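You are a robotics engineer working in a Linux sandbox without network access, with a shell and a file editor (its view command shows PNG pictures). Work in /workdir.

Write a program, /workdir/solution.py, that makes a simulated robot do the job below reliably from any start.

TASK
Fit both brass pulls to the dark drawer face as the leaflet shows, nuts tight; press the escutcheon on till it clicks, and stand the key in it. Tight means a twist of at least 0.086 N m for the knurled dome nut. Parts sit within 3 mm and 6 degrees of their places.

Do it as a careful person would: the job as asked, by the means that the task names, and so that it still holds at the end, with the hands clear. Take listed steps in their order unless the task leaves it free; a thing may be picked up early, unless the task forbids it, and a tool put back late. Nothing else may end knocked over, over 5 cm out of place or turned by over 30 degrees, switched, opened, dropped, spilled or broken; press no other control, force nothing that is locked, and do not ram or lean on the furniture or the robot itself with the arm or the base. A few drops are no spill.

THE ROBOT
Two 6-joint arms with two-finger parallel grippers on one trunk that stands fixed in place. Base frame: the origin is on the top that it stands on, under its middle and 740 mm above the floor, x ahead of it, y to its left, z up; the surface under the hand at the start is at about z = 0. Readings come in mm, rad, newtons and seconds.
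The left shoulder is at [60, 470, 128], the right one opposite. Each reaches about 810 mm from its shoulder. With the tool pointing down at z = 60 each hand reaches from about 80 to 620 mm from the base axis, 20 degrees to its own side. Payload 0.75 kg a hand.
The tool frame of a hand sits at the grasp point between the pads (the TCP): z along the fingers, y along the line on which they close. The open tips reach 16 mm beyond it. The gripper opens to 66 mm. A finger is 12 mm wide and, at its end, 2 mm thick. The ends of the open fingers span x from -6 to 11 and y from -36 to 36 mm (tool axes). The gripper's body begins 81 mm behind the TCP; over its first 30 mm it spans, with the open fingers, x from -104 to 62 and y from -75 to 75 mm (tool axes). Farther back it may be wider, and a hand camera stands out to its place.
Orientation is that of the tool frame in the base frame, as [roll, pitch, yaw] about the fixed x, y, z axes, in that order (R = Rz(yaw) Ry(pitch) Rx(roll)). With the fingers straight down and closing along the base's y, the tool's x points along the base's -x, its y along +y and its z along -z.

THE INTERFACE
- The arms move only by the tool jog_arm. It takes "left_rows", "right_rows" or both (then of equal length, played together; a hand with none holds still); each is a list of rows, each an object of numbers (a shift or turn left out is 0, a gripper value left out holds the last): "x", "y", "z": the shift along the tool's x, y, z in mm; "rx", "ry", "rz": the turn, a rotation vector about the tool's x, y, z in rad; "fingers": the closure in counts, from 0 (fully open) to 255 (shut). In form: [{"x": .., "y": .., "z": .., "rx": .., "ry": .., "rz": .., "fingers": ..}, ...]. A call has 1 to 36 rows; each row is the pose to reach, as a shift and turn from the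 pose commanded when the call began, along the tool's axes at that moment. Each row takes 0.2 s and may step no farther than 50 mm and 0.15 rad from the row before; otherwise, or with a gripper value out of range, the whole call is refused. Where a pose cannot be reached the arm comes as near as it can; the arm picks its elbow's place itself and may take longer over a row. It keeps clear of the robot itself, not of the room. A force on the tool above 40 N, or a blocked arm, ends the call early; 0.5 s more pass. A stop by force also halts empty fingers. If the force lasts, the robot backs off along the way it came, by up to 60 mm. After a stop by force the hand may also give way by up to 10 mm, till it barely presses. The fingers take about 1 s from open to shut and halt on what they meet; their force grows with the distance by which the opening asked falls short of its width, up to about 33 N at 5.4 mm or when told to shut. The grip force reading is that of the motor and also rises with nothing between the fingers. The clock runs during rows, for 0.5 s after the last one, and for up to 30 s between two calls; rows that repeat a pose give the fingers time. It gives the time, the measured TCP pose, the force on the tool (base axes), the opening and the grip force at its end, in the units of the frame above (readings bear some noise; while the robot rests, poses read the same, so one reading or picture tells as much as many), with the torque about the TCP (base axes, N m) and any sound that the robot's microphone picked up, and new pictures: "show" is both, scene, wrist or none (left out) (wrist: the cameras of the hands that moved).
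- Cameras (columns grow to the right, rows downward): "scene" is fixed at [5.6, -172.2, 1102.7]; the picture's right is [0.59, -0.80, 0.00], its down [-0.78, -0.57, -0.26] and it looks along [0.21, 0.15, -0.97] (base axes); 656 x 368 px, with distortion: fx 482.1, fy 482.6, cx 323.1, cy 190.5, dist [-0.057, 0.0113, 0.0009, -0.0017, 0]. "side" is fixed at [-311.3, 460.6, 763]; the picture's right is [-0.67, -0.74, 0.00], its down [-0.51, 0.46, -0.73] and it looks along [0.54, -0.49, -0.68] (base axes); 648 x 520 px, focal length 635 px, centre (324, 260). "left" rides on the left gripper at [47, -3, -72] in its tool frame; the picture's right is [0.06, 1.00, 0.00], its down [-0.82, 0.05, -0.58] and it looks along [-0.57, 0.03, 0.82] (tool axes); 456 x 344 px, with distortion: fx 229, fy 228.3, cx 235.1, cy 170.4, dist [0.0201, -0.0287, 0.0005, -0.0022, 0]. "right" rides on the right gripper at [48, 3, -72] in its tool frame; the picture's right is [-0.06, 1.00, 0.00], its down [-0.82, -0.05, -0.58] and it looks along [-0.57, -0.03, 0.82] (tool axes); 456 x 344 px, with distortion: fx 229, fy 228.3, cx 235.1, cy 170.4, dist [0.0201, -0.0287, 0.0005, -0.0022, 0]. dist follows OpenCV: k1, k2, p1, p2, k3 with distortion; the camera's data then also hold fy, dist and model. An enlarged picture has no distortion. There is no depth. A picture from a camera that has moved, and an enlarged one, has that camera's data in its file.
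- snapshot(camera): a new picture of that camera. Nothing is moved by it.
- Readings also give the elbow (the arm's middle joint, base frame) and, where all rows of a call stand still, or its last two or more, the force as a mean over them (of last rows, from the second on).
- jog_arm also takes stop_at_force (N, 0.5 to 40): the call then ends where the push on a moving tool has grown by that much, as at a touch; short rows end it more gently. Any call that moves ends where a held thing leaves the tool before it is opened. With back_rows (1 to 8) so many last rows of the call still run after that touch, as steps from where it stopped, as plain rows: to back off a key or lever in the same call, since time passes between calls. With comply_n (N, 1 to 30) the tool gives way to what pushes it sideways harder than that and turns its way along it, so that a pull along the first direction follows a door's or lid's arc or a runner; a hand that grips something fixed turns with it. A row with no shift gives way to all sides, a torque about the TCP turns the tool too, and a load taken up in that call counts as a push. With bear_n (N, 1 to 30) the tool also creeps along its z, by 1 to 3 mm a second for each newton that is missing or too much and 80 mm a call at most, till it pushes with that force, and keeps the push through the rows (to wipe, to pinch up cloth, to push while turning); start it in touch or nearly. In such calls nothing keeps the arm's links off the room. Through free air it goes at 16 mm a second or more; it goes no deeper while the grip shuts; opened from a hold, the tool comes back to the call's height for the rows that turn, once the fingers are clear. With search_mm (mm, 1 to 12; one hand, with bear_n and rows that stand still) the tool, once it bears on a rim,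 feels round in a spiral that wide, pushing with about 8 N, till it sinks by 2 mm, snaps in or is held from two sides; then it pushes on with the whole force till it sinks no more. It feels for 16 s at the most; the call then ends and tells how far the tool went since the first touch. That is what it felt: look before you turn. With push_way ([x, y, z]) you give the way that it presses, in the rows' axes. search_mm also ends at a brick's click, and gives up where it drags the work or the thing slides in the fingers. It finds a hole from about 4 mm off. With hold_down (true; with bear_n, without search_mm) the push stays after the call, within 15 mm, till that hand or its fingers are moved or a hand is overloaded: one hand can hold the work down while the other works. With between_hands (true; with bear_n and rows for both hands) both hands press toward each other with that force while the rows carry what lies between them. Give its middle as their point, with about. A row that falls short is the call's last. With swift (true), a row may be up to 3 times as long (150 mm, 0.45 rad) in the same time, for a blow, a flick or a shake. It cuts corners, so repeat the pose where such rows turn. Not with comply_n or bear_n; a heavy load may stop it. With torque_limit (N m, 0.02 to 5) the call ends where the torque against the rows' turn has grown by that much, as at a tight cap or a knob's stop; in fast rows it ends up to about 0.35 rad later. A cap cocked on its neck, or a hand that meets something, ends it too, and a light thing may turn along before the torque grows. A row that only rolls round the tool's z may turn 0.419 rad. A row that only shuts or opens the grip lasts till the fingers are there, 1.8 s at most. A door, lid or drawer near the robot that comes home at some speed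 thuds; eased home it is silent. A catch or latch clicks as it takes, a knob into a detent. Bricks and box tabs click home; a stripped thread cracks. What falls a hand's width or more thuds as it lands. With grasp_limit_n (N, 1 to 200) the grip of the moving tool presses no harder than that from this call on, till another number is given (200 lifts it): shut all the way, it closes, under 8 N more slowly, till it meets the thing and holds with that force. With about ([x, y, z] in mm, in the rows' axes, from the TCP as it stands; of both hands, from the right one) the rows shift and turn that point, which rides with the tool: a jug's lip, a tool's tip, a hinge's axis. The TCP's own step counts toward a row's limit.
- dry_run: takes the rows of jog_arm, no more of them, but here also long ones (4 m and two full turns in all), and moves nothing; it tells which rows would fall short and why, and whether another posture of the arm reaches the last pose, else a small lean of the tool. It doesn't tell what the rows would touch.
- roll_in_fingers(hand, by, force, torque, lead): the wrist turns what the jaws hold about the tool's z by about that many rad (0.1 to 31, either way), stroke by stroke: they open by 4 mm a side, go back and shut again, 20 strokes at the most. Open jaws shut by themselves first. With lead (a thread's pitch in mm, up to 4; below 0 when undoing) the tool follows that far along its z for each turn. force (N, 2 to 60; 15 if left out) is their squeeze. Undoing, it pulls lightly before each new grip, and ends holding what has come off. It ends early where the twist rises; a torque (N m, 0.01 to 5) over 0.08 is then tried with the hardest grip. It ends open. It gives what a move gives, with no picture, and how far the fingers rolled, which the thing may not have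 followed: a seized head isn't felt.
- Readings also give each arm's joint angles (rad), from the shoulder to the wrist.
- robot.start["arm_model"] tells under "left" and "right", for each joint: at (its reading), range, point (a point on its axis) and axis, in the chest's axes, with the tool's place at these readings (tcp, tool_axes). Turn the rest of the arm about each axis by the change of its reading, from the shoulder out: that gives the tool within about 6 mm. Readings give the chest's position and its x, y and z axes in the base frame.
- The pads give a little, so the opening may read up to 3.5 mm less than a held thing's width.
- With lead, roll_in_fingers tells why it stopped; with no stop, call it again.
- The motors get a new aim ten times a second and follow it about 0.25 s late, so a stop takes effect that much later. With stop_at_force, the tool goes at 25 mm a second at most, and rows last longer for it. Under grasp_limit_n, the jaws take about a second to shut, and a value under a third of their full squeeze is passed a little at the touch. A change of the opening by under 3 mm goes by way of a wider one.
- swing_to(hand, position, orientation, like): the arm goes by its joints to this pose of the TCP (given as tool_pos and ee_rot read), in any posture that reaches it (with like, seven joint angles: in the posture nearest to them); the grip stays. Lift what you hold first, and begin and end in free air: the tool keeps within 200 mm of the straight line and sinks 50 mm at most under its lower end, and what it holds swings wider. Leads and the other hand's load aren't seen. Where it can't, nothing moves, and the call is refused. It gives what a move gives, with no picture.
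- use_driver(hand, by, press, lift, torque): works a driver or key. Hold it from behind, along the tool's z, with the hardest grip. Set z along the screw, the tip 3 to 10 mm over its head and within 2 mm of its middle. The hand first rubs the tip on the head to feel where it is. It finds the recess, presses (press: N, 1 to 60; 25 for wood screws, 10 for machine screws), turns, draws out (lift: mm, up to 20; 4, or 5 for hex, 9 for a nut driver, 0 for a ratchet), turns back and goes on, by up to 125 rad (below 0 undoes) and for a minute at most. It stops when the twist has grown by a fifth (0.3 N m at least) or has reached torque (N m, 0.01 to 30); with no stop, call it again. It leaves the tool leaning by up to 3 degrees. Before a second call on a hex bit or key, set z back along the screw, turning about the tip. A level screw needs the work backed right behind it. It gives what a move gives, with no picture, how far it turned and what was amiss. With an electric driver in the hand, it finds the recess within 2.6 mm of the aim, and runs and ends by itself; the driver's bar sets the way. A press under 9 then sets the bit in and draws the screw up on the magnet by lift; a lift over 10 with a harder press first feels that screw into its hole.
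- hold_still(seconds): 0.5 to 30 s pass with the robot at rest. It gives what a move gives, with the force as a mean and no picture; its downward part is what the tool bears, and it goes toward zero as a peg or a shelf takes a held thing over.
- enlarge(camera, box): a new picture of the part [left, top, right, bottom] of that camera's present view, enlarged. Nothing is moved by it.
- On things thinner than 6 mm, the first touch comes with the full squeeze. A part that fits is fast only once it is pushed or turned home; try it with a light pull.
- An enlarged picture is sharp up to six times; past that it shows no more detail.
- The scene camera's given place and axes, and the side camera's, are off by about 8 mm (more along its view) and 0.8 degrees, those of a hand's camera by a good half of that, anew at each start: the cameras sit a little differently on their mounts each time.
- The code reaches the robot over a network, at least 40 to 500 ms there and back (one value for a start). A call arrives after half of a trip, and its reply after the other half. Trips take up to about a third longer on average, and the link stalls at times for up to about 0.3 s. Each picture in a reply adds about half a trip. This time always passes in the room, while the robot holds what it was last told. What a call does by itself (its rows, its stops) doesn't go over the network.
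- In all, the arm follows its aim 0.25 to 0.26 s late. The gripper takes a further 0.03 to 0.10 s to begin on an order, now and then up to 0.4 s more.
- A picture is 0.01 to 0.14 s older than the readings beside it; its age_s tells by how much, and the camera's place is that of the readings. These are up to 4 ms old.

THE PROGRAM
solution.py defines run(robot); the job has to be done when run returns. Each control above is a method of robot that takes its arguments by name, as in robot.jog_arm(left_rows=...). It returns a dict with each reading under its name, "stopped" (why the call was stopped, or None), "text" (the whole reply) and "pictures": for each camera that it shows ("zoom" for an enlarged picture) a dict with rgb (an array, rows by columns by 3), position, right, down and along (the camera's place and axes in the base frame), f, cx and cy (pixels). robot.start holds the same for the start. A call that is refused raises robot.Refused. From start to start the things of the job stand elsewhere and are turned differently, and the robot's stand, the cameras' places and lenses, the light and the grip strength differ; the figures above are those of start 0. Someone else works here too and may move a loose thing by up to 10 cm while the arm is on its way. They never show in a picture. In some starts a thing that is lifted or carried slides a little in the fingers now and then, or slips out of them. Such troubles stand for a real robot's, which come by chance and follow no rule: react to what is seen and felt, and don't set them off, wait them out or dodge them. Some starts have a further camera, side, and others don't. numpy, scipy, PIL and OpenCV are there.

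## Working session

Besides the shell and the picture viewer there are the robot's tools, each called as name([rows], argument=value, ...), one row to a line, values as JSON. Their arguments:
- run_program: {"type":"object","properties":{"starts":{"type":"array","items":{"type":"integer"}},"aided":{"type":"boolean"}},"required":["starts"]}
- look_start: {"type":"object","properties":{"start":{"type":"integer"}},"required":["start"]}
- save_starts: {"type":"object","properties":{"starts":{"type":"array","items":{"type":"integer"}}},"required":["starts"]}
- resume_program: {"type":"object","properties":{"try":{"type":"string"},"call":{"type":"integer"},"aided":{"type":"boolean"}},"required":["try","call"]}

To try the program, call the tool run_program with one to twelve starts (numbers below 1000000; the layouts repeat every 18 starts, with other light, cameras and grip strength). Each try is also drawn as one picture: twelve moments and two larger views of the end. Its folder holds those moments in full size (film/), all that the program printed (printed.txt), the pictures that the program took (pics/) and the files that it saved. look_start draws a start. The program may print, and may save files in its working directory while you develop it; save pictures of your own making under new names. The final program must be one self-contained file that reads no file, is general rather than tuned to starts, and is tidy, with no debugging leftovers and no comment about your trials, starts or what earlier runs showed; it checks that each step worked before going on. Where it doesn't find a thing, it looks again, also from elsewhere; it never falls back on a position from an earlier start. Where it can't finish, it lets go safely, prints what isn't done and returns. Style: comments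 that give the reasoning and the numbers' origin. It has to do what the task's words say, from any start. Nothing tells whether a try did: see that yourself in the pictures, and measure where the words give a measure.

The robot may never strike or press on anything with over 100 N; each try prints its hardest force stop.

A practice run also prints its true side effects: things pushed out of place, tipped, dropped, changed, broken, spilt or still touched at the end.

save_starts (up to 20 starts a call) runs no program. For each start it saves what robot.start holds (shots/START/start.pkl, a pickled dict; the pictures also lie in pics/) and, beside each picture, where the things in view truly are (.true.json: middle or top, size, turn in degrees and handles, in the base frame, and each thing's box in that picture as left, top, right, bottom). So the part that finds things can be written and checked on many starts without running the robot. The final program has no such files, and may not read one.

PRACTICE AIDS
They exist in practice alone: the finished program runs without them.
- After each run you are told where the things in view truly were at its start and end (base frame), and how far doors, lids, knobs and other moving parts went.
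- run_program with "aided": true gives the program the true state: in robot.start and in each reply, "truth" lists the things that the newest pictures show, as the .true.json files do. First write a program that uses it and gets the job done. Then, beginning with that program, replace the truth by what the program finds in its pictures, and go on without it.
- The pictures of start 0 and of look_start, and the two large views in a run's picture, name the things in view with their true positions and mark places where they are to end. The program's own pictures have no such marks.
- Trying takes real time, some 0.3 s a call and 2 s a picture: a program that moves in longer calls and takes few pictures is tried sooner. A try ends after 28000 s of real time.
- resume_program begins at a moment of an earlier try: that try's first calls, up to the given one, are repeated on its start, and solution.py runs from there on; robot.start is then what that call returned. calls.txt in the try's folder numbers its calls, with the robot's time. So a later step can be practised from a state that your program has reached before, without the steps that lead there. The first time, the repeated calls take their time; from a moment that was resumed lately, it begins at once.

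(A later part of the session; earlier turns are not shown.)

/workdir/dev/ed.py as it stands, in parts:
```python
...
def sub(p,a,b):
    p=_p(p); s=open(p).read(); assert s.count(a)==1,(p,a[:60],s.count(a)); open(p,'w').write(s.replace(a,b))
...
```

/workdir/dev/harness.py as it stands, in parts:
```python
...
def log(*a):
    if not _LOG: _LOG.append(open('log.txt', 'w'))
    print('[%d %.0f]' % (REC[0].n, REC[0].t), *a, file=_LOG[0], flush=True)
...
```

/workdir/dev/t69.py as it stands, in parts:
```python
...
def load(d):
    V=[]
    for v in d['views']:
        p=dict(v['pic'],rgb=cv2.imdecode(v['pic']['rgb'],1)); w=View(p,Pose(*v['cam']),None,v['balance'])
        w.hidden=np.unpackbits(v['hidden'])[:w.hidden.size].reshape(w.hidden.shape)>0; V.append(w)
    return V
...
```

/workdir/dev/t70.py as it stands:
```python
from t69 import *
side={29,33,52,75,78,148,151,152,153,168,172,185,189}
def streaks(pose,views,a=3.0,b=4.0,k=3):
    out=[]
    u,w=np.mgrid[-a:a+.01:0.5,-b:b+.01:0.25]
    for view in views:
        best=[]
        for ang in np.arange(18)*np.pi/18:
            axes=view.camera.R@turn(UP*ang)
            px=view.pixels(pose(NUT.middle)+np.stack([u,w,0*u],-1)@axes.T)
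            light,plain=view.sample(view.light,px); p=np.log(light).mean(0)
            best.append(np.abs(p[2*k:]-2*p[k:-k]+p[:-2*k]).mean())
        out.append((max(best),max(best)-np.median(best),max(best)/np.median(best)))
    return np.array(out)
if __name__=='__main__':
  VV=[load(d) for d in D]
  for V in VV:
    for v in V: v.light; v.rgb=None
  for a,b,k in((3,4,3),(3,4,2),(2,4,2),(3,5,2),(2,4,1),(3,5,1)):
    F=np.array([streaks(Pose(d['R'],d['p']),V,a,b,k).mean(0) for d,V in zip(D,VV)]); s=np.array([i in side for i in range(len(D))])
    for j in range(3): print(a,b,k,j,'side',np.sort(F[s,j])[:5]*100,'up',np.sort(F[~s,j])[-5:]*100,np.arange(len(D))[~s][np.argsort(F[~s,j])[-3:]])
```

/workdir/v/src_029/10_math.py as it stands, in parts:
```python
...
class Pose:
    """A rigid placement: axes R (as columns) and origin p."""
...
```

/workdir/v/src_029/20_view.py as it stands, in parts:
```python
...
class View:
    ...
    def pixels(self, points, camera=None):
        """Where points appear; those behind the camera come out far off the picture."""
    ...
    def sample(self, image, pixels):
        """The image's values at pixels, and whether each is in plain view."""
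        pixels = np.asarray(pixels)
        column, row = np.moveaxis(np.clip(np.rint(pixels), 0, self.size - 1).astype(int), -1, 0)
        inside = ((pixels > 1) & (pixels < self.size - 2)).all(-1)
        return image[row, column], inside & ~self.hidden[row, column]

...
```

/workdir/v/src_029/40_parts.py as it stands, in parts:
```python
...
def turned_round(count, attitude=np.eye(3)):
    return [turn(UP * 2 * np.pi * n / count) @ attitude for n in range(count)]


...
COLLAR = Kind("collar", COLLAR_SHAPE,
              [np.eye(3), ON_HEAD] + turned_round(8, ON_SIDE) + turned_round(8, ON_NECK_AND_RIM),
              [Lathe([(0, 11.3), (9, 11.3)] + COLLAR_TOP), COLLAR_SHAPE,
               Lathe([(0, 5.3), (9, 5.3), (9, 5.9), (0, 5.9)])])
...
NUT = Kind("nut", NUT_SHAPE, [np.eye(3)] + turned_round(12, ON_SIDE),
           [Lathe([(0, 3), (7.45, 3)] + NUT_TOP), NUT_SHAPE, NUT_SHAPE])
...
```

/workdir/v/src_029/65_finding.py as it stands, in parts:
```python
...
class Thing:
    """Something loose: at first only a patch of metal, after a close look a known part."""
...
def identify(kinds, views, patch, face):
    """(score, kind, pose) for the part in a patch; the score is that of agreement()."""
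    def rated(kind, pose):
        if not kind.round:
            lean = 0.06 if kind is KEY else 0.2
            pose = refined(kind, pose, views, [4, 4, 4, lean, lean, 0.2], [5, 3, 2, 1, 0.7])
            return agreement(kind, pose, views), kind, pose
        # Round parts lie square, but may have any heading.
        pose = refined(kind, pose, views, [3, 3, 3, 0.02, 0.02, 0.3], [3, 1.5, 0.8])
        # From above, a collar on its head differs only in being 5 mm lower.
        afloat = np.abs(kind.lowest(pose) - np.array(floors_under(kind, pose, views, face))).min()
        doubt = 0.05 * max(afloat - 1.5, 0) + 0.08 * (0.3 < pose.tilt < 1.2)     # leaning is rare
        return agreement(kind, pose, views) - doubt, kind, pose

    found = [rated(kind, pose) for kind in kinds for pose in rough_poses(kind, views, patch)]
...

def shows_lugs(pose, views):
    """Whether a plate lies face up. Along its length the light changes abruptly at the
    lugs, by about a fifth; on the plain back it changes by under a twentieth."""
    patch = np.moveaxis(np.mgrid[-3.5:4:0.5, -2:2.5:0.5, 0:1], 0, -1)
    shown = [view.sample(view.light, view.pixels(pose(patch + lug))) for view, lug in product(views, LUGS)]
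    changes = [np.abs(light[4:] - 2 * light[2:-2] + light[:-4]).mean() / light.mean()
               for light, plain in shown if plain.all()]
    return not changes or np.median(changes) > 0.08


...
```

```bash
cd /workdir && cat > dev/e43.py <<'EOF'
import sys; sys.path.insert(0,'dev')
from ed import *
sub('65_finding.py','''        doubt = 0.05 * max(afloat - 1.5, 0) + 0.08 * (0.3 < pose.tilt < 1.2)     # leaning is rare
''','''        doubt = 0.05 * max(afloat - 1.5, 0) + 0.08 * (0.3 < pose.tilt < 1.2)     # leaning is rare
        doubt += 0.1 * (kind is NUT and pose.tilt < 1 and shows_knurl(pose, views))
''')
sub('65_finding.py','''def shows_lugs(pose, views):''','''def shows_knurl(pose, views):
    """Whether a nut lies on its side, which its outline hardly tells. Its knurl then shows
    on top as streaks. Across them the light changes over four times as abruptly as in
    most directions; on the dome it is about twice at most."""
    patch = np.moveaxis(np.mgrid[-3:3.1:0.5, -4:4.1:0.25, 0:1], 0, -1)[:, :, 0]
    ratios = []
    for view in views:
        patches = [pose(NUT.middle) + patch @ (view.camera.R @ axes).T for axes in turned_round(36)[:18]]
        light = np.log(view.sample(view.light, view.pixels(patches))[0] + 1).mean(1)
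        changes = np.abs(light[:, 6:] - 2 * light[:, 3:-3] + light[:, :-6]).mean(1)
        ratios.append(changes.max() / (np.median(changes) + 1e-6))
    return np.mean(ratios) > 3.1


def shows_lugs(pose, views):'''.replace('patches','turned'))
EOF
python dev/e43.py; cat > dev/t72.py <<'EOF'
from t70 import *
bad=0
for i,d in enumerate(D):
    V=load(d); pose=Pose(d['R'],d['p']); k=shows_knurl(pose,V)
    if k!=(i in side): print('MISMATCH',i,k)
    if i in side:
        c=pose(NUT.middle); c[2]=10; patch=Thing.__new__(Thing); patch.place=c; patch.size=18
        s,kind,p=identify([COLLAR,NUT],V,patch,Pose(*d['face'])); print(i,'%.2f'%s,kind.name,'t%.0f'%(p.tilt*57.3),end='; ')
EOF
(cd dev && timeout 500 python t72.py); echo; for s in 106 103; do echo == $s; awk -F'[][ ]' '$2<=440' runs/029_start$s/log.txt | grep -E "PICK|PUT|TROUBLE|DONE|fit pick|identify|shut|lower left" | cut -c1-125 | head -48; done
```

```text
29 0.90 nut t89; 33 0.90 nut t89; 52 0.99 nut t89; 75 0.94 nut t90; 78 0.83 nut t89; 148 0.92 nut t90; 151 0.83 nut t89; 152 0.81 nut t89; 153 0.91 nut t90; 168 0.91 nut t89; 172 0.90 nut t89; 185 1.00 nut t90; 189 0.99 nut t89; 
== 106
[104 160]  identify ['key'] [ 314. -248.   55.] -> 0.90 key [ 313.9 -247.5   11.2] y91 t2
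[110 170]  identify ['bac', 'bai', 'esc'] [207. 493.  10.] -> 0.90 backplate [207.3 491.   19.4] y-89 t1
[210 170]  PICK backplate left [207.3 491.   19.4] y-89 t1 tool t13 q5 1.5
[214 201]    fit pick backplate [207.7 490.6  18.7] y-89 t1 0.93
[223 216]    lower left -0.8
[224 218]    shut 44.6
[225 219]  PUT backplate left [112.8 185.2   4.8] y-34 t10 tool t-0
[230 233]    lower left -0.8
[233 237]  PICK backplate left [112.7 187.2   0. ] y-34 t0 tool t-0 q5 -0.8
[237 240]    fit pick backplate [114.4 189.8   0.1] y-27 t0 0.99
[241 247]    lower left 0.1
[242 248]    shut 49.3
[252 266]    lower left -0.7
[258 273] DONE backplate t=273
[263 278]  identify ['bac', 'bai', 'esc'] [309. 490.  10.] -> 0.78 backplate [305.6 490.5  18.9] y-96 t23
[263 278]  PICK backplate left [305.6 490.5  18.9] y-96 t23 tool t20 q5 1.6
[267 285]    fit pick backplate [302.9 489.6  19. ] y-98 t23 -0.06
[267 285] TROUBLE the backplate is not where it was seen
[275 295]  identify ['bac', 'bai', 'esc'] [332. 474.  10.] -> 0.91 backplate [331.7 473.5   8.8] y-99 t3
[275 295]  PICK backplate left [331.7 473.5   8.8] y-99 t3 tool t3 q5 1.6
[279 302]    fit pick backplate [331.3 473.4   8.5] y-100 t2 0.94
[282 308]    lower left 8.8
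[282 308] TROUBLE the fingers land on something beside the backplate
[290 319]  identify ['bac', 'bai', 'esc'] [337. 472.  10.] -> 0.95 backplate [331.8 473.8   8.5] y-99 t2
[290 319]  PICK backplate left [331.8 473.8   8.5] y-99 t2 tool t2 q5 1.6
[294 328]    fit pick backplate [331.  473.4   8.3] y-100 t1 0.94
[299 336]    lower left 0.3
[300 338]    shut 25.0
[301 339]  PUT backplate left [129.5 -55.1  -0.4] y86 t0 tool t-0
[305 355]    lower left 0.0
[308 360]  PICK backplate right [129.3 -54.    0. ] y86 t0 tool t-0 q5 -0.1
[314 375]    fit pick backplate [128.4 -55.1  -0. ] y87 t0 0.12
[314 375] TROUBLE the backplate is not where it was seen
[321 387]  identify ['bac', 'bai', 'esc'] [125. -72.  10.] -> 1.00 backplate [125.8 -75.9  -0.2] y86 t1
[321 387]  PICK backplate right [125.8 -75.9  -0.2] y86 t1 tool t0 q5 -0.1
[325 396]    fit pick backplate [125.8 -75.5  -0.5] y86 t0 0.98
[328 402]    lower left 0.6
[329 404]    shut 49.2
[339 425]    lower left -0.0
[345 432] DONE backplate t=432
[351 444]  identify ['bac', 'bai', 'esc'] [346. 347.  10.] -> 0.94 bail [352.5 337.   15.6] y-154 t9
[351 444]  PICK bail left [352.5 337.   15.6] y-154 t9 tool t9 q5 2.4
[355 453]    fit pick bail [352.  337.   15.7] y-154 t9 0.90
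[361 463]    lower left -0.3
[362 465]    shut 7.1
[375 489]    lower left -0.2
[381 496] DONE bail t=496
[386 502]  identify ['bac', 'bai', 'esc'] [123. 315.  10.] -> 0.96 bail [108.4 310.3   3.3] y101 t3
== 103
[107 153]  identify ['key'] [ 377. -348.   55.] -> 0.91 key [ 375.6 -348.    10.4] y91 t1
[113 161]  identify ['bac', 'bai', 'esc'] [202. 395.  10.] -> 0.96 bail [216.9 393.8   1.9] y-89 t3
[118 166]  identify ['bac', 'bai', 'esc'] [285. 378.  10.] -> 0.86 backplate [282.3 377.3  18.2] y-91 t23
[118 166]  PICK backplate left [282.3 377.3  18.2] y-91 t23 tool t20 q5 1.3
[122 173]    fit pick backplate [282.  377.   18.5] y-91 t22 0.90
[127 181]    lower left 0.4
[128 182]    shut 0.0
[130 186] TROUBLE the fingers shut to 0.0 mm, which is not a backplate
[141 202]  identify ['bac', 'bai', 'esc'] [302. 413.  10.] -> 0.89 backplate [301.  411.7  15.2] y-118 t10
[141 202]  PICK backplate left [301.  411.7  15.2] y-118 t10 tool t10 q5 1.9
[145 208]    fit pick backplate [300.7 411.7  14.9] y-119 t10 0.85
[152 219]    lower left 0.2
[153 221]    shut 49.1
[165 240]    lower left -0.0
[171 247] DONE backplate t=247
[176 253]  identify ['bac', 'bai', 'esc'] [379. 380.  10.] -> 0.85 backplate [375.8 378.1  16.4] y-88 t18
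[176 253]  PICK backplate left [375.8 378.1  16.4] y-88 t18 tool t15 q5 -1.8
[180 260]    fit pick backplate [375.3 378.2  16.5] y-88 t18 0.88
[183 266]    lower left 0.1
[184 267]    shut 25.2
[185 269]  PUT backplate left [181.8  41.1   0.8] y78 t4 tool t-0
[189 281]    lower left -0.5
[192 285]  PICK backplate right [183.3  42.5   0. ] y78 t0 tool t-0 q5 -0.1
[197 295]    fit pick backplate [182.6  42.8   0.1] y78 t0 0.05
[197 295] TROUBLE the backplate is not where it was seen
[205 308]  identify ['bac', 'bai', 'esc'] [186.  70.  10.] -> 0.98 backplate [187.5  68.1  -0.2] y79 t0
[205 308]  PICK backplate right [187.5  68.1  -0.2] y79 t0 tool t0 q5 -0.1
[210 320]    fit pick backplate [187.   68.4  -0.2] y79 t0 0.98
[212 324]    lower left 0.4
[213 326]    shut 49.2
[224 346]    lower left -0.4
[230 352] DONE backplate t=352
[257 352]  PICK bail left [216.9 393.8   1.9] y-89 t3 tool t18 q5 -0.4
[262 368]    fit pick bail [216.9 393.9   1.9] y-89 t3 0.96
[269 379]    lower left 4.1
[269 379] TROUBLE the fingers land on something beside the bail
[278 388]  identify ['bac', 'bai', 'esc'] [201. 393.  10.] -> 0.95 bail [215.8 394.6   1.7] y-89 t4
[307 388]  PICK bail left [215.8 394.6   1.7] y-89 t4 tool t4 q5 -0.6
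[311 398]    fit pick bail [215.5 394.8   2. ] y-89 t4 0.98
[318 409]    lower left -0.7
[319 411]    shut 6.9
[320 412]  PUT bail left [205.6  35.9   4.7] y-137 t0 tool t-0
[323 420]    lower left -0.3
[326 424]  PICK bail left [206.1  37.1   4. ] y-137 t0 tool t-0 q5 1.1
[330 430]    fit pick bail [207.4  36.9   4. ] y-134 t0 0.94
[334 437]    lower left -0.7
[335 438]    shut 6.8
[349 460]    lower left -0.8
```

```bash
cd /workdir && ls && ls src dev && wc -l src/* && cat dev/build.py
```

```text
dev
mont.py
pics
runs
shots
solution.py
src
start0
truth.py
v
dev:
_only.py
_state.py
a3.py
a4.py
base0.py
build.py
cal0.py
cal8.pkl
cal8.py
core0.py
d1.py
e1.py
e2.py
e3.py
e4.py
e40.py
e41.py
e42.py
e43.py
ed.py
fits.py
g1.py
g2.py
g3.py
g4.py
g5.py
g6.py
g7.py
geo.py
harness.py
job.py
joint.py
k1.py
k2.py
k3.py
k4.py
kin.py
kin0.py
lg.sh
lib.py
mem.py
only.py
plot.py
res.py
resume.py
sfm.py
slide.py
t1.py
t10.py
t11.py
t12.py
t13.py
t14.py
t15.py
t16.py
t17.py
t18.py
t19.py
t2.py
t20.py
t21.py
t22.py
t23.py
t24.py
t25.py
t26.py
t27.py
t28.py
t29.py
t3.py
t30.py
t31.py
t32.py
t33.py
t34.py
t35.py
t36.py
t37.py
t38.py
t39.py
t4.py
t40.py
t41.py
t42.py
t43.py
t44.py
t45.py
t46.py
t46b.py
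t47.py
t48.py
t49.py
t5.py
t50.py
t51.py
t52.py
t53.py
t54.py
t55.py
t56.py
t57.py
t58.py
t59.py
t6.py
t60.py
t61.py
t62.py
t63.py
t64.py
t65.py
t66.py
t67.py
t68.py
t69.py
t7.py
t70.py
t71.py
t72.py
t8.py
t9.py
u1.py
u10.py
u2.py
u3.py
u4.py
u5.py
u6.py
u7.py
u8.py
u9.py
vv.py
x1.py
x2.py
x3.py
x4.py
xlib.py

src:
10_math.py
20_view.py
30_shapes.py
40_parts.py
50_arm.py
55_room.py
60_calibration.py
65_finding.py
70_plans.py
80_job.py
90_fitting.py
   140 src/10_math.py
   208 src/20_view.py
   124 src/30_shapes.py
   170 src/40_parts.py
   356 src/50_arm.py
   253 src/55_room.py
   170 src/60_calibration.py
   200 src/65_finding.py
   293 src/70_plans.py
   203 src/80_job.py
   481 src/90_fitting.py
  2598 total
# build.py [extra dev files...] -> solution.py ; with no args builds the final program
import sys,glob
s=''.join(open(f).read() for f in sorted(glob.glob('/workdir/src/*.py')))
if len(sys.argv)>1:
    for f in ['dev/harness.py']+sys.argv[1:]: s+='\n'+open('/workdir/'+f).read()
open('/workdir/solution.py','w').write(s); compile(s,'solution.py','exec'); print(len(s.splitlines()),'lines')
```

```bash
cd /workdir && python dev/build.py && awk 'length>120{print FILENAME": "FNR}' solution.py; cat src/10_math.py src/20_view.py src/30_shapes.py
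```

```text
2598 lines
"""Fits two brass pulls, the escutcheon and its key to the drawer face.

The arms are soft and read some millimetres and degrees wrong, while the holes leave
about a millimetre. So the program goes about it like this:

1. Both hand cameras survey the bench. The drawer face and its studs, whose sizes are
   known, serve to calibrate both arms and both cameras.
2. Each loose part is looked at from close by, and a model of its shape is fitted to
   its outline, which tells what it is and how it lies.
3. The parts go on in the leaflet's order: backplates, bails, pivot collars, dome nuts,
   escutcheon, key. One that lies wrongly, or out of the reach of the arm that has to fit
   it, is first set down anew on the bench. Each is measured again in the fingers.
4. Each is checked on its seat, by sight or by feel; the nuts by their twist, and the
   escutcheon by its click. A step that has gone wrong is tried again from a fresh look.

Lengths are in mm and angles in rad, in the base frame, unless a comment says otherwise.
"""
import copy
import re
from functools import cached_property, partial
from itertools import product

import cv2
import numpy as np
from scipy.spatial.transform import Rotation

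X_AXIS, Y_AXIS, UP = np.eye(3)
DOWN = np.diag([-1.0, 1.0, -1.0])       # fingers down, camera on the robot's side
AROUND = np.arange(-6, 6) * np.pi / 6   # headings to choose from
DICE = np.random.default_rng(0)         # breaks ties, so that a second attempt differs


class Trouble(Exception):
    """A step did not work out; the text says how."""


class Missing(Trouble):
    """A part is nowhere in view, so trying again is of no use."""


# ---------------------------------------------------------------- geometry

def unit(v):
    v = np.asarray(v, float)
    return v / np.maximum(np.linalg.norm(v, axis=-1, keepdims=True), 1e-12)


def length(v):
    return float(np.linalg.norm(v))


def turn(vector):
    """The rotation matrix of a rotation vector."""
    return cv2.Rodrigues(np.array(vector, float))[0]


def turn_of(matrix):
    """The rotation vector of a rotation matrix."""
    return Rotation.from_matrix(matrix).as_rotvec()


def wrap(angle):
    return (angle + np.pi) % (2 * np.pi) - np.pi


def angle_between(a, b):
    return float(np.arctan2(length(np.cross(a, b)), np.dot(a, b)))


def angle_about(axis, a, b):
    """The turn about axis that takes a's direction to b's."""
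    return float(np.arctan2(np.dot(axis, np.cross(a, b)),
                            np.dot(a, b) - np.dot(a, axis) * np.dot(b, axis)))


def aligning(a, b):
    """The smallest rotation that takes direction a to direction b."""
    return turn(unit(np.cross(a, b)) * angle_between(a, b))


def orthonormal(matrix):
    u, _, v = np.linalg.svd(matrix)
    return u @ v


class Pose:
    """A rigid placement: axes R (as columns) and origin p."""

    def __init__(self, R=None, p=(0, 0, 0)):
        self.R = np.eye(3) if R is None else np.array(R, float)
        self.p = np.array(p, float)

    def __matmul__(self, other):
        return Pose(self.R @ other.R, self.R @ other.p + self.p)

    def __call__(self, points):
        return np.asarray(points, float) @ self.R.T + self.p

    def inverse(self):
        return Pose(self.R.T, -self.R.T @ self.p)

    def moved(self, shift=(0, 0, 0), rotation=(0, 0, 0)):
        """Shifted, and turned about its own origin, along the outer axes."""
        return Pose(turn(rotation) @ self.R, self.p + shift)

    def raised(self, height):
        return self.moved(UP * height)

    @property
    def yaw(self):
        return float(np.arctan2(self.R[1, 0], self.R[0, 0]))

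    @property
    def tilt(self):
        return angle_between(self.R[:, 2], UP)


def level(x, y, z, yaw=0.0):
    return Pose(turn(UP * yaw), (x, y, z))


def robust_fit(misfit, start, spread, scales, centre=None):
    """Gauss-Newton fit that gives stray measurements little say (Cauchy weights).

    misfit(x) gives one number per measurement; spread is how far each unknown is
    expected to lie from centre; scales lists, round by round, the misfit that
    still counts as good. Returns the unknowns and the last misfits."""
    x = np.array(start, float)
    spread = np.asarray(spread, float)
    centre = x.copy() if centre is None else centre
    for scale in scales:
        r = misfit(x)
        steps = np.minimum(spread * 0.01, 0.05)
        slope = np.array([(misfit(x + step * e) - r) / step
                          for step, e in zip(steps, np.eye(len(x)))]).T
        # Neighbouring outline points share their errors; ten count as one.
        weight = 0.1 / (scale ** 2 + r ** 2)
        normal = slope.T @ (slope * weight[:, None]) + np.diag(spread ** -2)
        x -= np.linalg.solve(normal, slope.T @ (weight * r) + (x - centre) / spread ** 2)
    return x, misfit(x)


# ---------------------------------------------------------------- pictures

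class View:
    """One picture: its lens, its colours sorted by material, and where it was taken."""

    def __init__(self, picture, camera, joints=None, balance=(1, 1, 1), bias=None):
        self.camera, self.joints, self.balance = camera, joints, balance
        self.bias = bias        # where its data put the tool, less the position reading
        self.rgb = picture["rgb"]
        self.size = np.array(self.rgb.shape[1::-1])
        # The given centre counts from the picture's corner, pixels from their middles.
        self.lens = np.array([[picture["f"], 0, picture["cx"] - 0.5],
                              [0, picture.get("fy", picture["f"]), picture["cy"] - 0.5],
                              [0, 0, 1]])
        self.dist = np.array(picture.get("dist", np.zeros(5)), float)
        self.zoom = picture["f"] / 229
        self.hidden = np.zeros(self.rgb.shape[:2], bool)      # behind the fingers
        self.outlines = {}

    # -- materials

    def channels(self):
        """Red, green and blue without the camera's colour cast, and a scale for their differences."""
        r, g, b = cv2.split(cv2.GaussianBlur(np.float32(self.rgb), (0, 0), 0.8) * np.float32(self.balance))
        return r, g, b, np.maximum(np.maximum(r, g), b) + 15

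    def yellowness(self):
        """It reads about 0.4 on brass, 0.22 on bare wood, 0.18 on the drawer face."""
        r, g, b, scale = self.channels()
        return (np.minimum(r, g) - b) / scale

    def warmth(self):
        """Red over blue reads -0.15 on the bench, 0 on paper and steel, 0.3 on the trays."""
        r, _, b, scale = self.channels()
        return (r - b) / scale

    @cached_property
    def hues(self):
        return np.stack([self.warmth(), self.yellowness()], -1)

    @cached_property
    def light(self):
        return sum(self.channels()[:3]) / 3

    @cached_property
    def brass(self):
        yellow = self.yellowness()
        # Highlights on brass wash out, but nothing else is both so bright and warm.
        core = (yellow > 0.3) | ((self.channels()[1] > 205) & (yellow > 0.08))
        # Colours blur, so the rim of brass lies halfway between it and what is beside it.
        beside = cv2.erode(yellow, np.ones((9, 9)))
        return core | (grown(core, 3) & (yellow > (beside + 0.42) / 2))

    @cached_property
    def faint_brass(self):
        """Brass in a wide picture, where a wire is too thin to show its full colour."""
        yellow = self.yellowness()
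        stands_out = cv2.morphologyEx(yellow, cv2.MORPH_TOPHAT, np.ones((11, 11)))
        return self.brass | ((stands_out > 0.2) & (yellow > 0.1))

    @cached_property
    def red(self):
        """Red over green reads about 0.38 on the drawer face, 0.17 on brass and trays."""
        r, g, b, scale = self.channels()
        return ((r - g) / scale > 0.28) & (g - b > 0.08 * r) & (r > 40)

    @cached_property
    def bench(self):
        return (self.warmth() < -0.07) & (self.channels()[2] > 60)

    @cached_property
    def brown(self):
        return (self.warmth() > 0.17) & ~self.red & ~self.brass

    @cached_property
    def grey(self):
        return np.abs(self.warmth() - 0.04) < 0.11

    @cached_property
    def steel(self):
        """Grey, less the thin grey seams where the bench's blue blurs into brown."""
        return opened(self.grey, 1 + 2 * int(min(self.zoom, 2)))

    @cached_property
    def dim(self):
        """Steel, and also where it mirrors the ground: in its hue, but half as bright."""
        ground = cv2.morphologyEx(self.light, cv2.MORPH_CLOSE, np.ones((2 * int(10 * self.zoom) + 1,) * 2))
        return self.steel | (self.light < 0.78 * ground)

    def mask(self, metal):
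        return getattr(self, metal)

    # -- places and edges

    def pixels(self, points, camera=None):
        """Where points appear; those behind the camera come out far off the picture."""
        camera = camera or self.camera
        local = (np.asarray(points, float) - camera.p) @ camera.R
        depth = np.maximum(local[..., 2], 1e-3)
        x, y = local[..., 0] / depth, local[..., 1] / depth
        k1, k2, p1, p2 = self.dist[:4]
        rr = np.minimum(x * x + y * y, 2.0)       # the lens model ends at the corners
        gain = 1 + k1 * rr + k2 * rr * rr
        u = x * gain + 2 * p1 * x * y + p2 * (rr + 2 * x * x)
        v = y * gain + p1 * (rr + 2 * y * y) + 2 * p2 * x * y
        found = np.stack([u, v], -1) * self.lens[[0, 1], [0, 1]] + self.lens[:2, 2]
        return np.where(local[..., 2:] > 5, np.clip(found, -1e4, 1e4), -1e4)

    def local_rays(self, pixels):
        """Unit rays through pixels, in the camera's axes."""
        if len(pixels) == 0:
            return np.zeros((0, 3))
        flat = cv2.undistortPoints(np.asarray(pixels, float).reshape(-1, 1, 2),
                                   self.lens, self.dist).reshape(-1, 2)
        return unit(np.c_[flat, np.ones(len(flat))])

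    def rays(self, pixels):
        return self.local_rays(pixels) @ self.camera.R.T

    def ground(self, pixels, height):
        """Where the rays through pixels come down to that height."""
        rays = self.rays(pixels)
        reach = (height - self.camera.p[2]) / np.minimum(rays[:, 2], -1e-3)
        return self.camera.p + rays * reach[:, None]

    def sample(self, image, pixels):
        """The image's values at pixels, and whether each is in plain view."""
        pixels = np.asarray(pixels)
        column, row = np.moveaxis(np.clip(np.rint(pixels), 0, self.size - 1).astype(int), -1, 0)
        inside = ((pixels > 1) & (pixels < self.size - 2)).all(-1)
        return image[row, column], inside & ~self.hidden[row, column]

    def sharpen(self, points, normals, reach=3, image=None):
        """Slides points along their normals to where the colour changes fastest.

        Gives the new points, to a fraction of a pixel, and which of them are in
        plain view and on a real edge."""
        if len(points) == 0:
            return points, np.zeros(0, bool)
        image = np.float32(self.rgb) if image is None else image
        steps = np.arange(-reach - 0.5, reach + 1.01, 0.5)
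        lines = (points[:, None] + steps[:, None] * normals[:, None]).astype(np.float32)
        profile = cv2.remap(image, lines, None, cv2.INTER_LINEAR).reshape(len(points), len(steps), -1)
        change = unit(profile[:, -2:].mean(1) - profile[:, :2].mean(1))
        slope = np.einsum("nkc,nc->nk", profile[:, 2:] - profile[:, :-2], change)
        peak = np.clip(slope.argmax(1), 1, slope.shape[1] - 2)
        near = np.abs(np.arange(slope.shape[1]) - peak[:, None]) <= 3
        weight = np.maximum(slope - 0.4 * slope.max(1, keepdims=True), 0) * near
        shift = (weight * steps[1:-1]).sum(1) / np.maximum(weight.sum(1), 1e-6)
        plain = self.sample(self.hidden, lines[:, [0, -1]])[1].all(1)
        return points + shift[:, None] * normals, plain & (slope.max(1) > 3)

    def outline(self, mask, reach=3, image=None):
        """The picture's edges along a mask's rim; colour alone is blurred over two pixels."""
        mask = mask.astype(np.uint8)
        loops = [c[:, 0] for c in cv2.findContours(mask, cv2.RETR_LIST, cv2.CHAIN_APPROX_NONE)[0]
                 if len(c) >= 12]
        if not loops:
            return np.zeros((0, 2))
        points = thinned(np.concatenate(loops), 3000)
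        down, right = np.gradient(cv2.GaussianBlur(mask.astype(np.float32), (0, 0), 1.5))
        normals = -unit(np.c_[right[points[:, 1], points[:, 0]], down[points[:, 1], points[:, 0]]])
        points, good = self.sharpen(points, normals, reach, image)
        return points[good]

    def edges(self, metal):
        if metal not in self.outlines:
            self.outlines[metal] = self.outline(closed(self.mask(metal), 3 if self.zoom < 3 else 5),
                                                2 if self.zoom < 1.5 else 3)
        return self.outlines[metal]


def opened(mask, size):
    return cv2.morphologyEx(mask.astype(np.uint8), cv2.MORPH_OPEN, np.ones((size, size))) > 0


def closed(mask, size):
    return cv2.morphologyEx(mask.astype(np.uint8), cv2.MORPH_CLOSE, np.ones((size, size))) > 0


def grown(mask, pixels):
    disc = cv2.getStructuringElement(cv2.MORPH_ELLIPSE, (2 * int(pixels) + 1,) * 2)
    return cv2.dilate(mask.astype(np.uint8), disc) > 0


def patches(mask, least):
    """The mask's connected patches of at least so many pixels, as (column, row) lists."""
    count, labels, stats, _ = cv2.connectedComponentsWithStats(mask.astype(np.uint8))
    return [np.argwhere(labels == n)[:, ::-1] for n in range(1, count)
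            if stats[n, cv2.CC_STAT_AREA] >= least]


def thinned(items, most):
    """At most so many of the items, evenly spread."""
    return items[np.linspace(0, len(items) - 1, min(most, len(items))).astype(int)]


def line_distance(points, corners):
    """Distance of plane points from a chain of corners; positive on the chain's left."""
    start, along = corners[:-1], np.diff(corners, axis=0)
    offset = points[:, None] - start
    part = np.clip((offset * along).sum(-1) / np.maximum((along ** 2).sum(-1), 1e-12), 0, 1)
    gap = np.linalg.norm(offset - part[..., None] * along, axis=-1)
    side = along[:, 0] * offset[..., 1] - along[:, 1] * offset[..., 0]
    nearest = np.arange(len(points)), gap.argmin(1)
    return gap[nearest] * np.sign(side[nearest])


# ---------------------------------------------------------------- shapes
# Every shape tells, for rays from one origin (in its own axes), by how many mm they
# miss it; rays that hit it give a negative number. On its outline that is zero.

def mirrored(half):
    half = np.array(half, float)
    return np.r_[half, half[::-1] * (-1, 1)]


def ring(x, y, radius, count=24):
    angles = np.arange(count) * 2 * np.pi / count
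    return np.c_[x + radius * np.cos(angles), y + radius * np.sin(angles)]


def rectangle(x0, x1, y0, y1):
    return np.array([(x0, y0), (x1, y0), (x1, y1), (x0, y1)], float)


class Figure:
    """Signed distance from a plane figure with holes, tabulated on a fine grid."""

    def __init__(self, corners, holes=(), cell=0.1, margin=6):
        self.cell = cell
        self.low = corners.min(0) - margin
        self.last = np.ceil((corners.max(0) + margin - self.low) / cell)
        grid = np.zeros(self.last[::-1].astype(int) + 1, np.uint8)
        for loop, value in [(corners, 1)] + [(hole, 0) for hole in holes]:
            cv2.fillPoly(grid, [np.int32(np.rint((loop - self.low) / cell * 16))], value, shift=4)
        outside, inside = (cv2.distanceTransform(g, cv2.DIST_L2, cv2.DIST_MASK_PRECISE)
                           for g in (1 - grid, grid))
        self.table = cv2.GaussianBlur((outside - inside + grid) * np.float32(cell), (0, 0), 1)

    def __call__(self, x, y):
        u, v = (x - self.low[0]) / self.cell, (y - self.low[1]) / self.cell
        cu, cv = np.clip(u, 0, self.last[0] - 1.001), np.clip(v, 0, self.last[1] - 1.001)
        i, j = cv.astype(int), cu.astype(int)
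        a, b, t = cv - i, cu - j, self.table
        return ((1 - a) * ((1 - b) * t[i, j] + b * t[i, j + 1])
                + a * ((1 - b) * t[i + 1, j] + b * t[i + 1, j + 1])
                + np.hypot(u - cu, v - cv) * self.cell)


def crossing(origin, rays, heights):
    """x and y of rays where they pass the given heights."""
    steep = np.where(np.abs(rays[:, 2]) < 1e-3, 1e-3, rays[:, 2])
    reach = (np.asarray(heights) - origin[2]) / steep[:, None]
    return origin[0] + reach * rays[:, :1], origin[1] + reach * rays[:, 1:2]


class Sheet:
    """A flat part; its underside is at z = 0."""

    def __init__(self, corners, holes, thickness):
        self.figure = Figure(corners, holes)
        self.heights = np.linspace(0, thickness, 3)
        x, y = (g.ravel() for g in np.mgrid[-60:61:3.0, -60:61:3.0])
        flat = np.r_[corners, np.c_[x, y][self.figure(x, y) < 0]]
        self.cloud = np.concatenate([np.c_[flat, np.full(len(flat), z)] for z in (0, thickness)])

    def miss(self, origin, rays):
        return self.figure(*crossing(origin, rays, self.heights)).min(1)


class Lathe:
    """A round part about z, from its profile of (radius, height), taken as solid."""

    def __init__(self, profile):
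        profile = np.array(profile, float)
        self.figure = Figure(mirrored(profile), cell=0.05)
        self.cloud = np.concatenate([np.c_[ring(0, 0, r, 16), np.full(16, z)] for r, z in profile])
        self.middle = middle_of(self)
        self.reach = np.linalg.norm(self.cloud - self.middle, axis=1).max()

    def miss(self, origin, rays):
        along = rays @ (self.middle - origin)
        for span in (self.reach, self.reach / 8):       # coarse, then fine
            along = along[:, None] + np.linspace(-span, span, 17)
            points = origin + along[..., None] * rays[:, None]
            gap = self.figure(np.hypot(points[..., 0], points[..., 1]), points[..., 2])
            along = along[np.arange(len(rays)), gap.argmin(1)]
        return gap.min(1)


class Wire:
    """A part of round section, from chains of (x, y, z, radius): a row of spheres."""

    def __init__(self, *chains):
        beads = []
        for chain in map(np.array, chains):
            run = np.r_[0, np.cumsum(np.linalg.norm(np.diff(chain[:, :3], axis=0), axis=1))]
            places = np.linspace(0, run[-1], int(run[-1] / 0.7) + 2)
            beads.append(np.array([np.interp(places, run, column) for column in chain.T]).T)
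        beads = np.concatenate(beads)
        self.centres, self.radii = beads[:, :3], beads[:, 3]
        self.cloud = np.concatenate([self.centres[::2] + self.radii[::2, None] * way
                                     for way in np.r_[np.eye(3), -np.eye(3)]])

    def miss(self, origin, rays):
        offset = self.centres - origin
        across = np.maximum((offset ** 2).sum(1) - (rays @ offset.T) ** 2, 0)
        return (np.sqrt(across) - self.radii).min(1)


class Joined:
    """A part made up of several shapes, each with its pose in the part."""

    def __init__(self, *pieces):
        self.pieces = pieces
        self.cloud = np.concatenate([pose(shape.cloud) for shape, pose in pieces])

    def miss(self, origin, rays):
        return np.min([miss_of(shape, pose, Pose(p=origin), rays) for shape, pose in self.pieces], axis=0)


def middle_of(shape):
    return (shape.cloud.min(0) + shape.cloud.max(0)) / 2


def miss_of(shape, pose, camera, local_rays):
    """By how much a camera's rays miss the shape at that pose."""
    seen = pose.inverse() @ camera
    return shape.miss(seen.p, local_rays @ seen.R.T)
```

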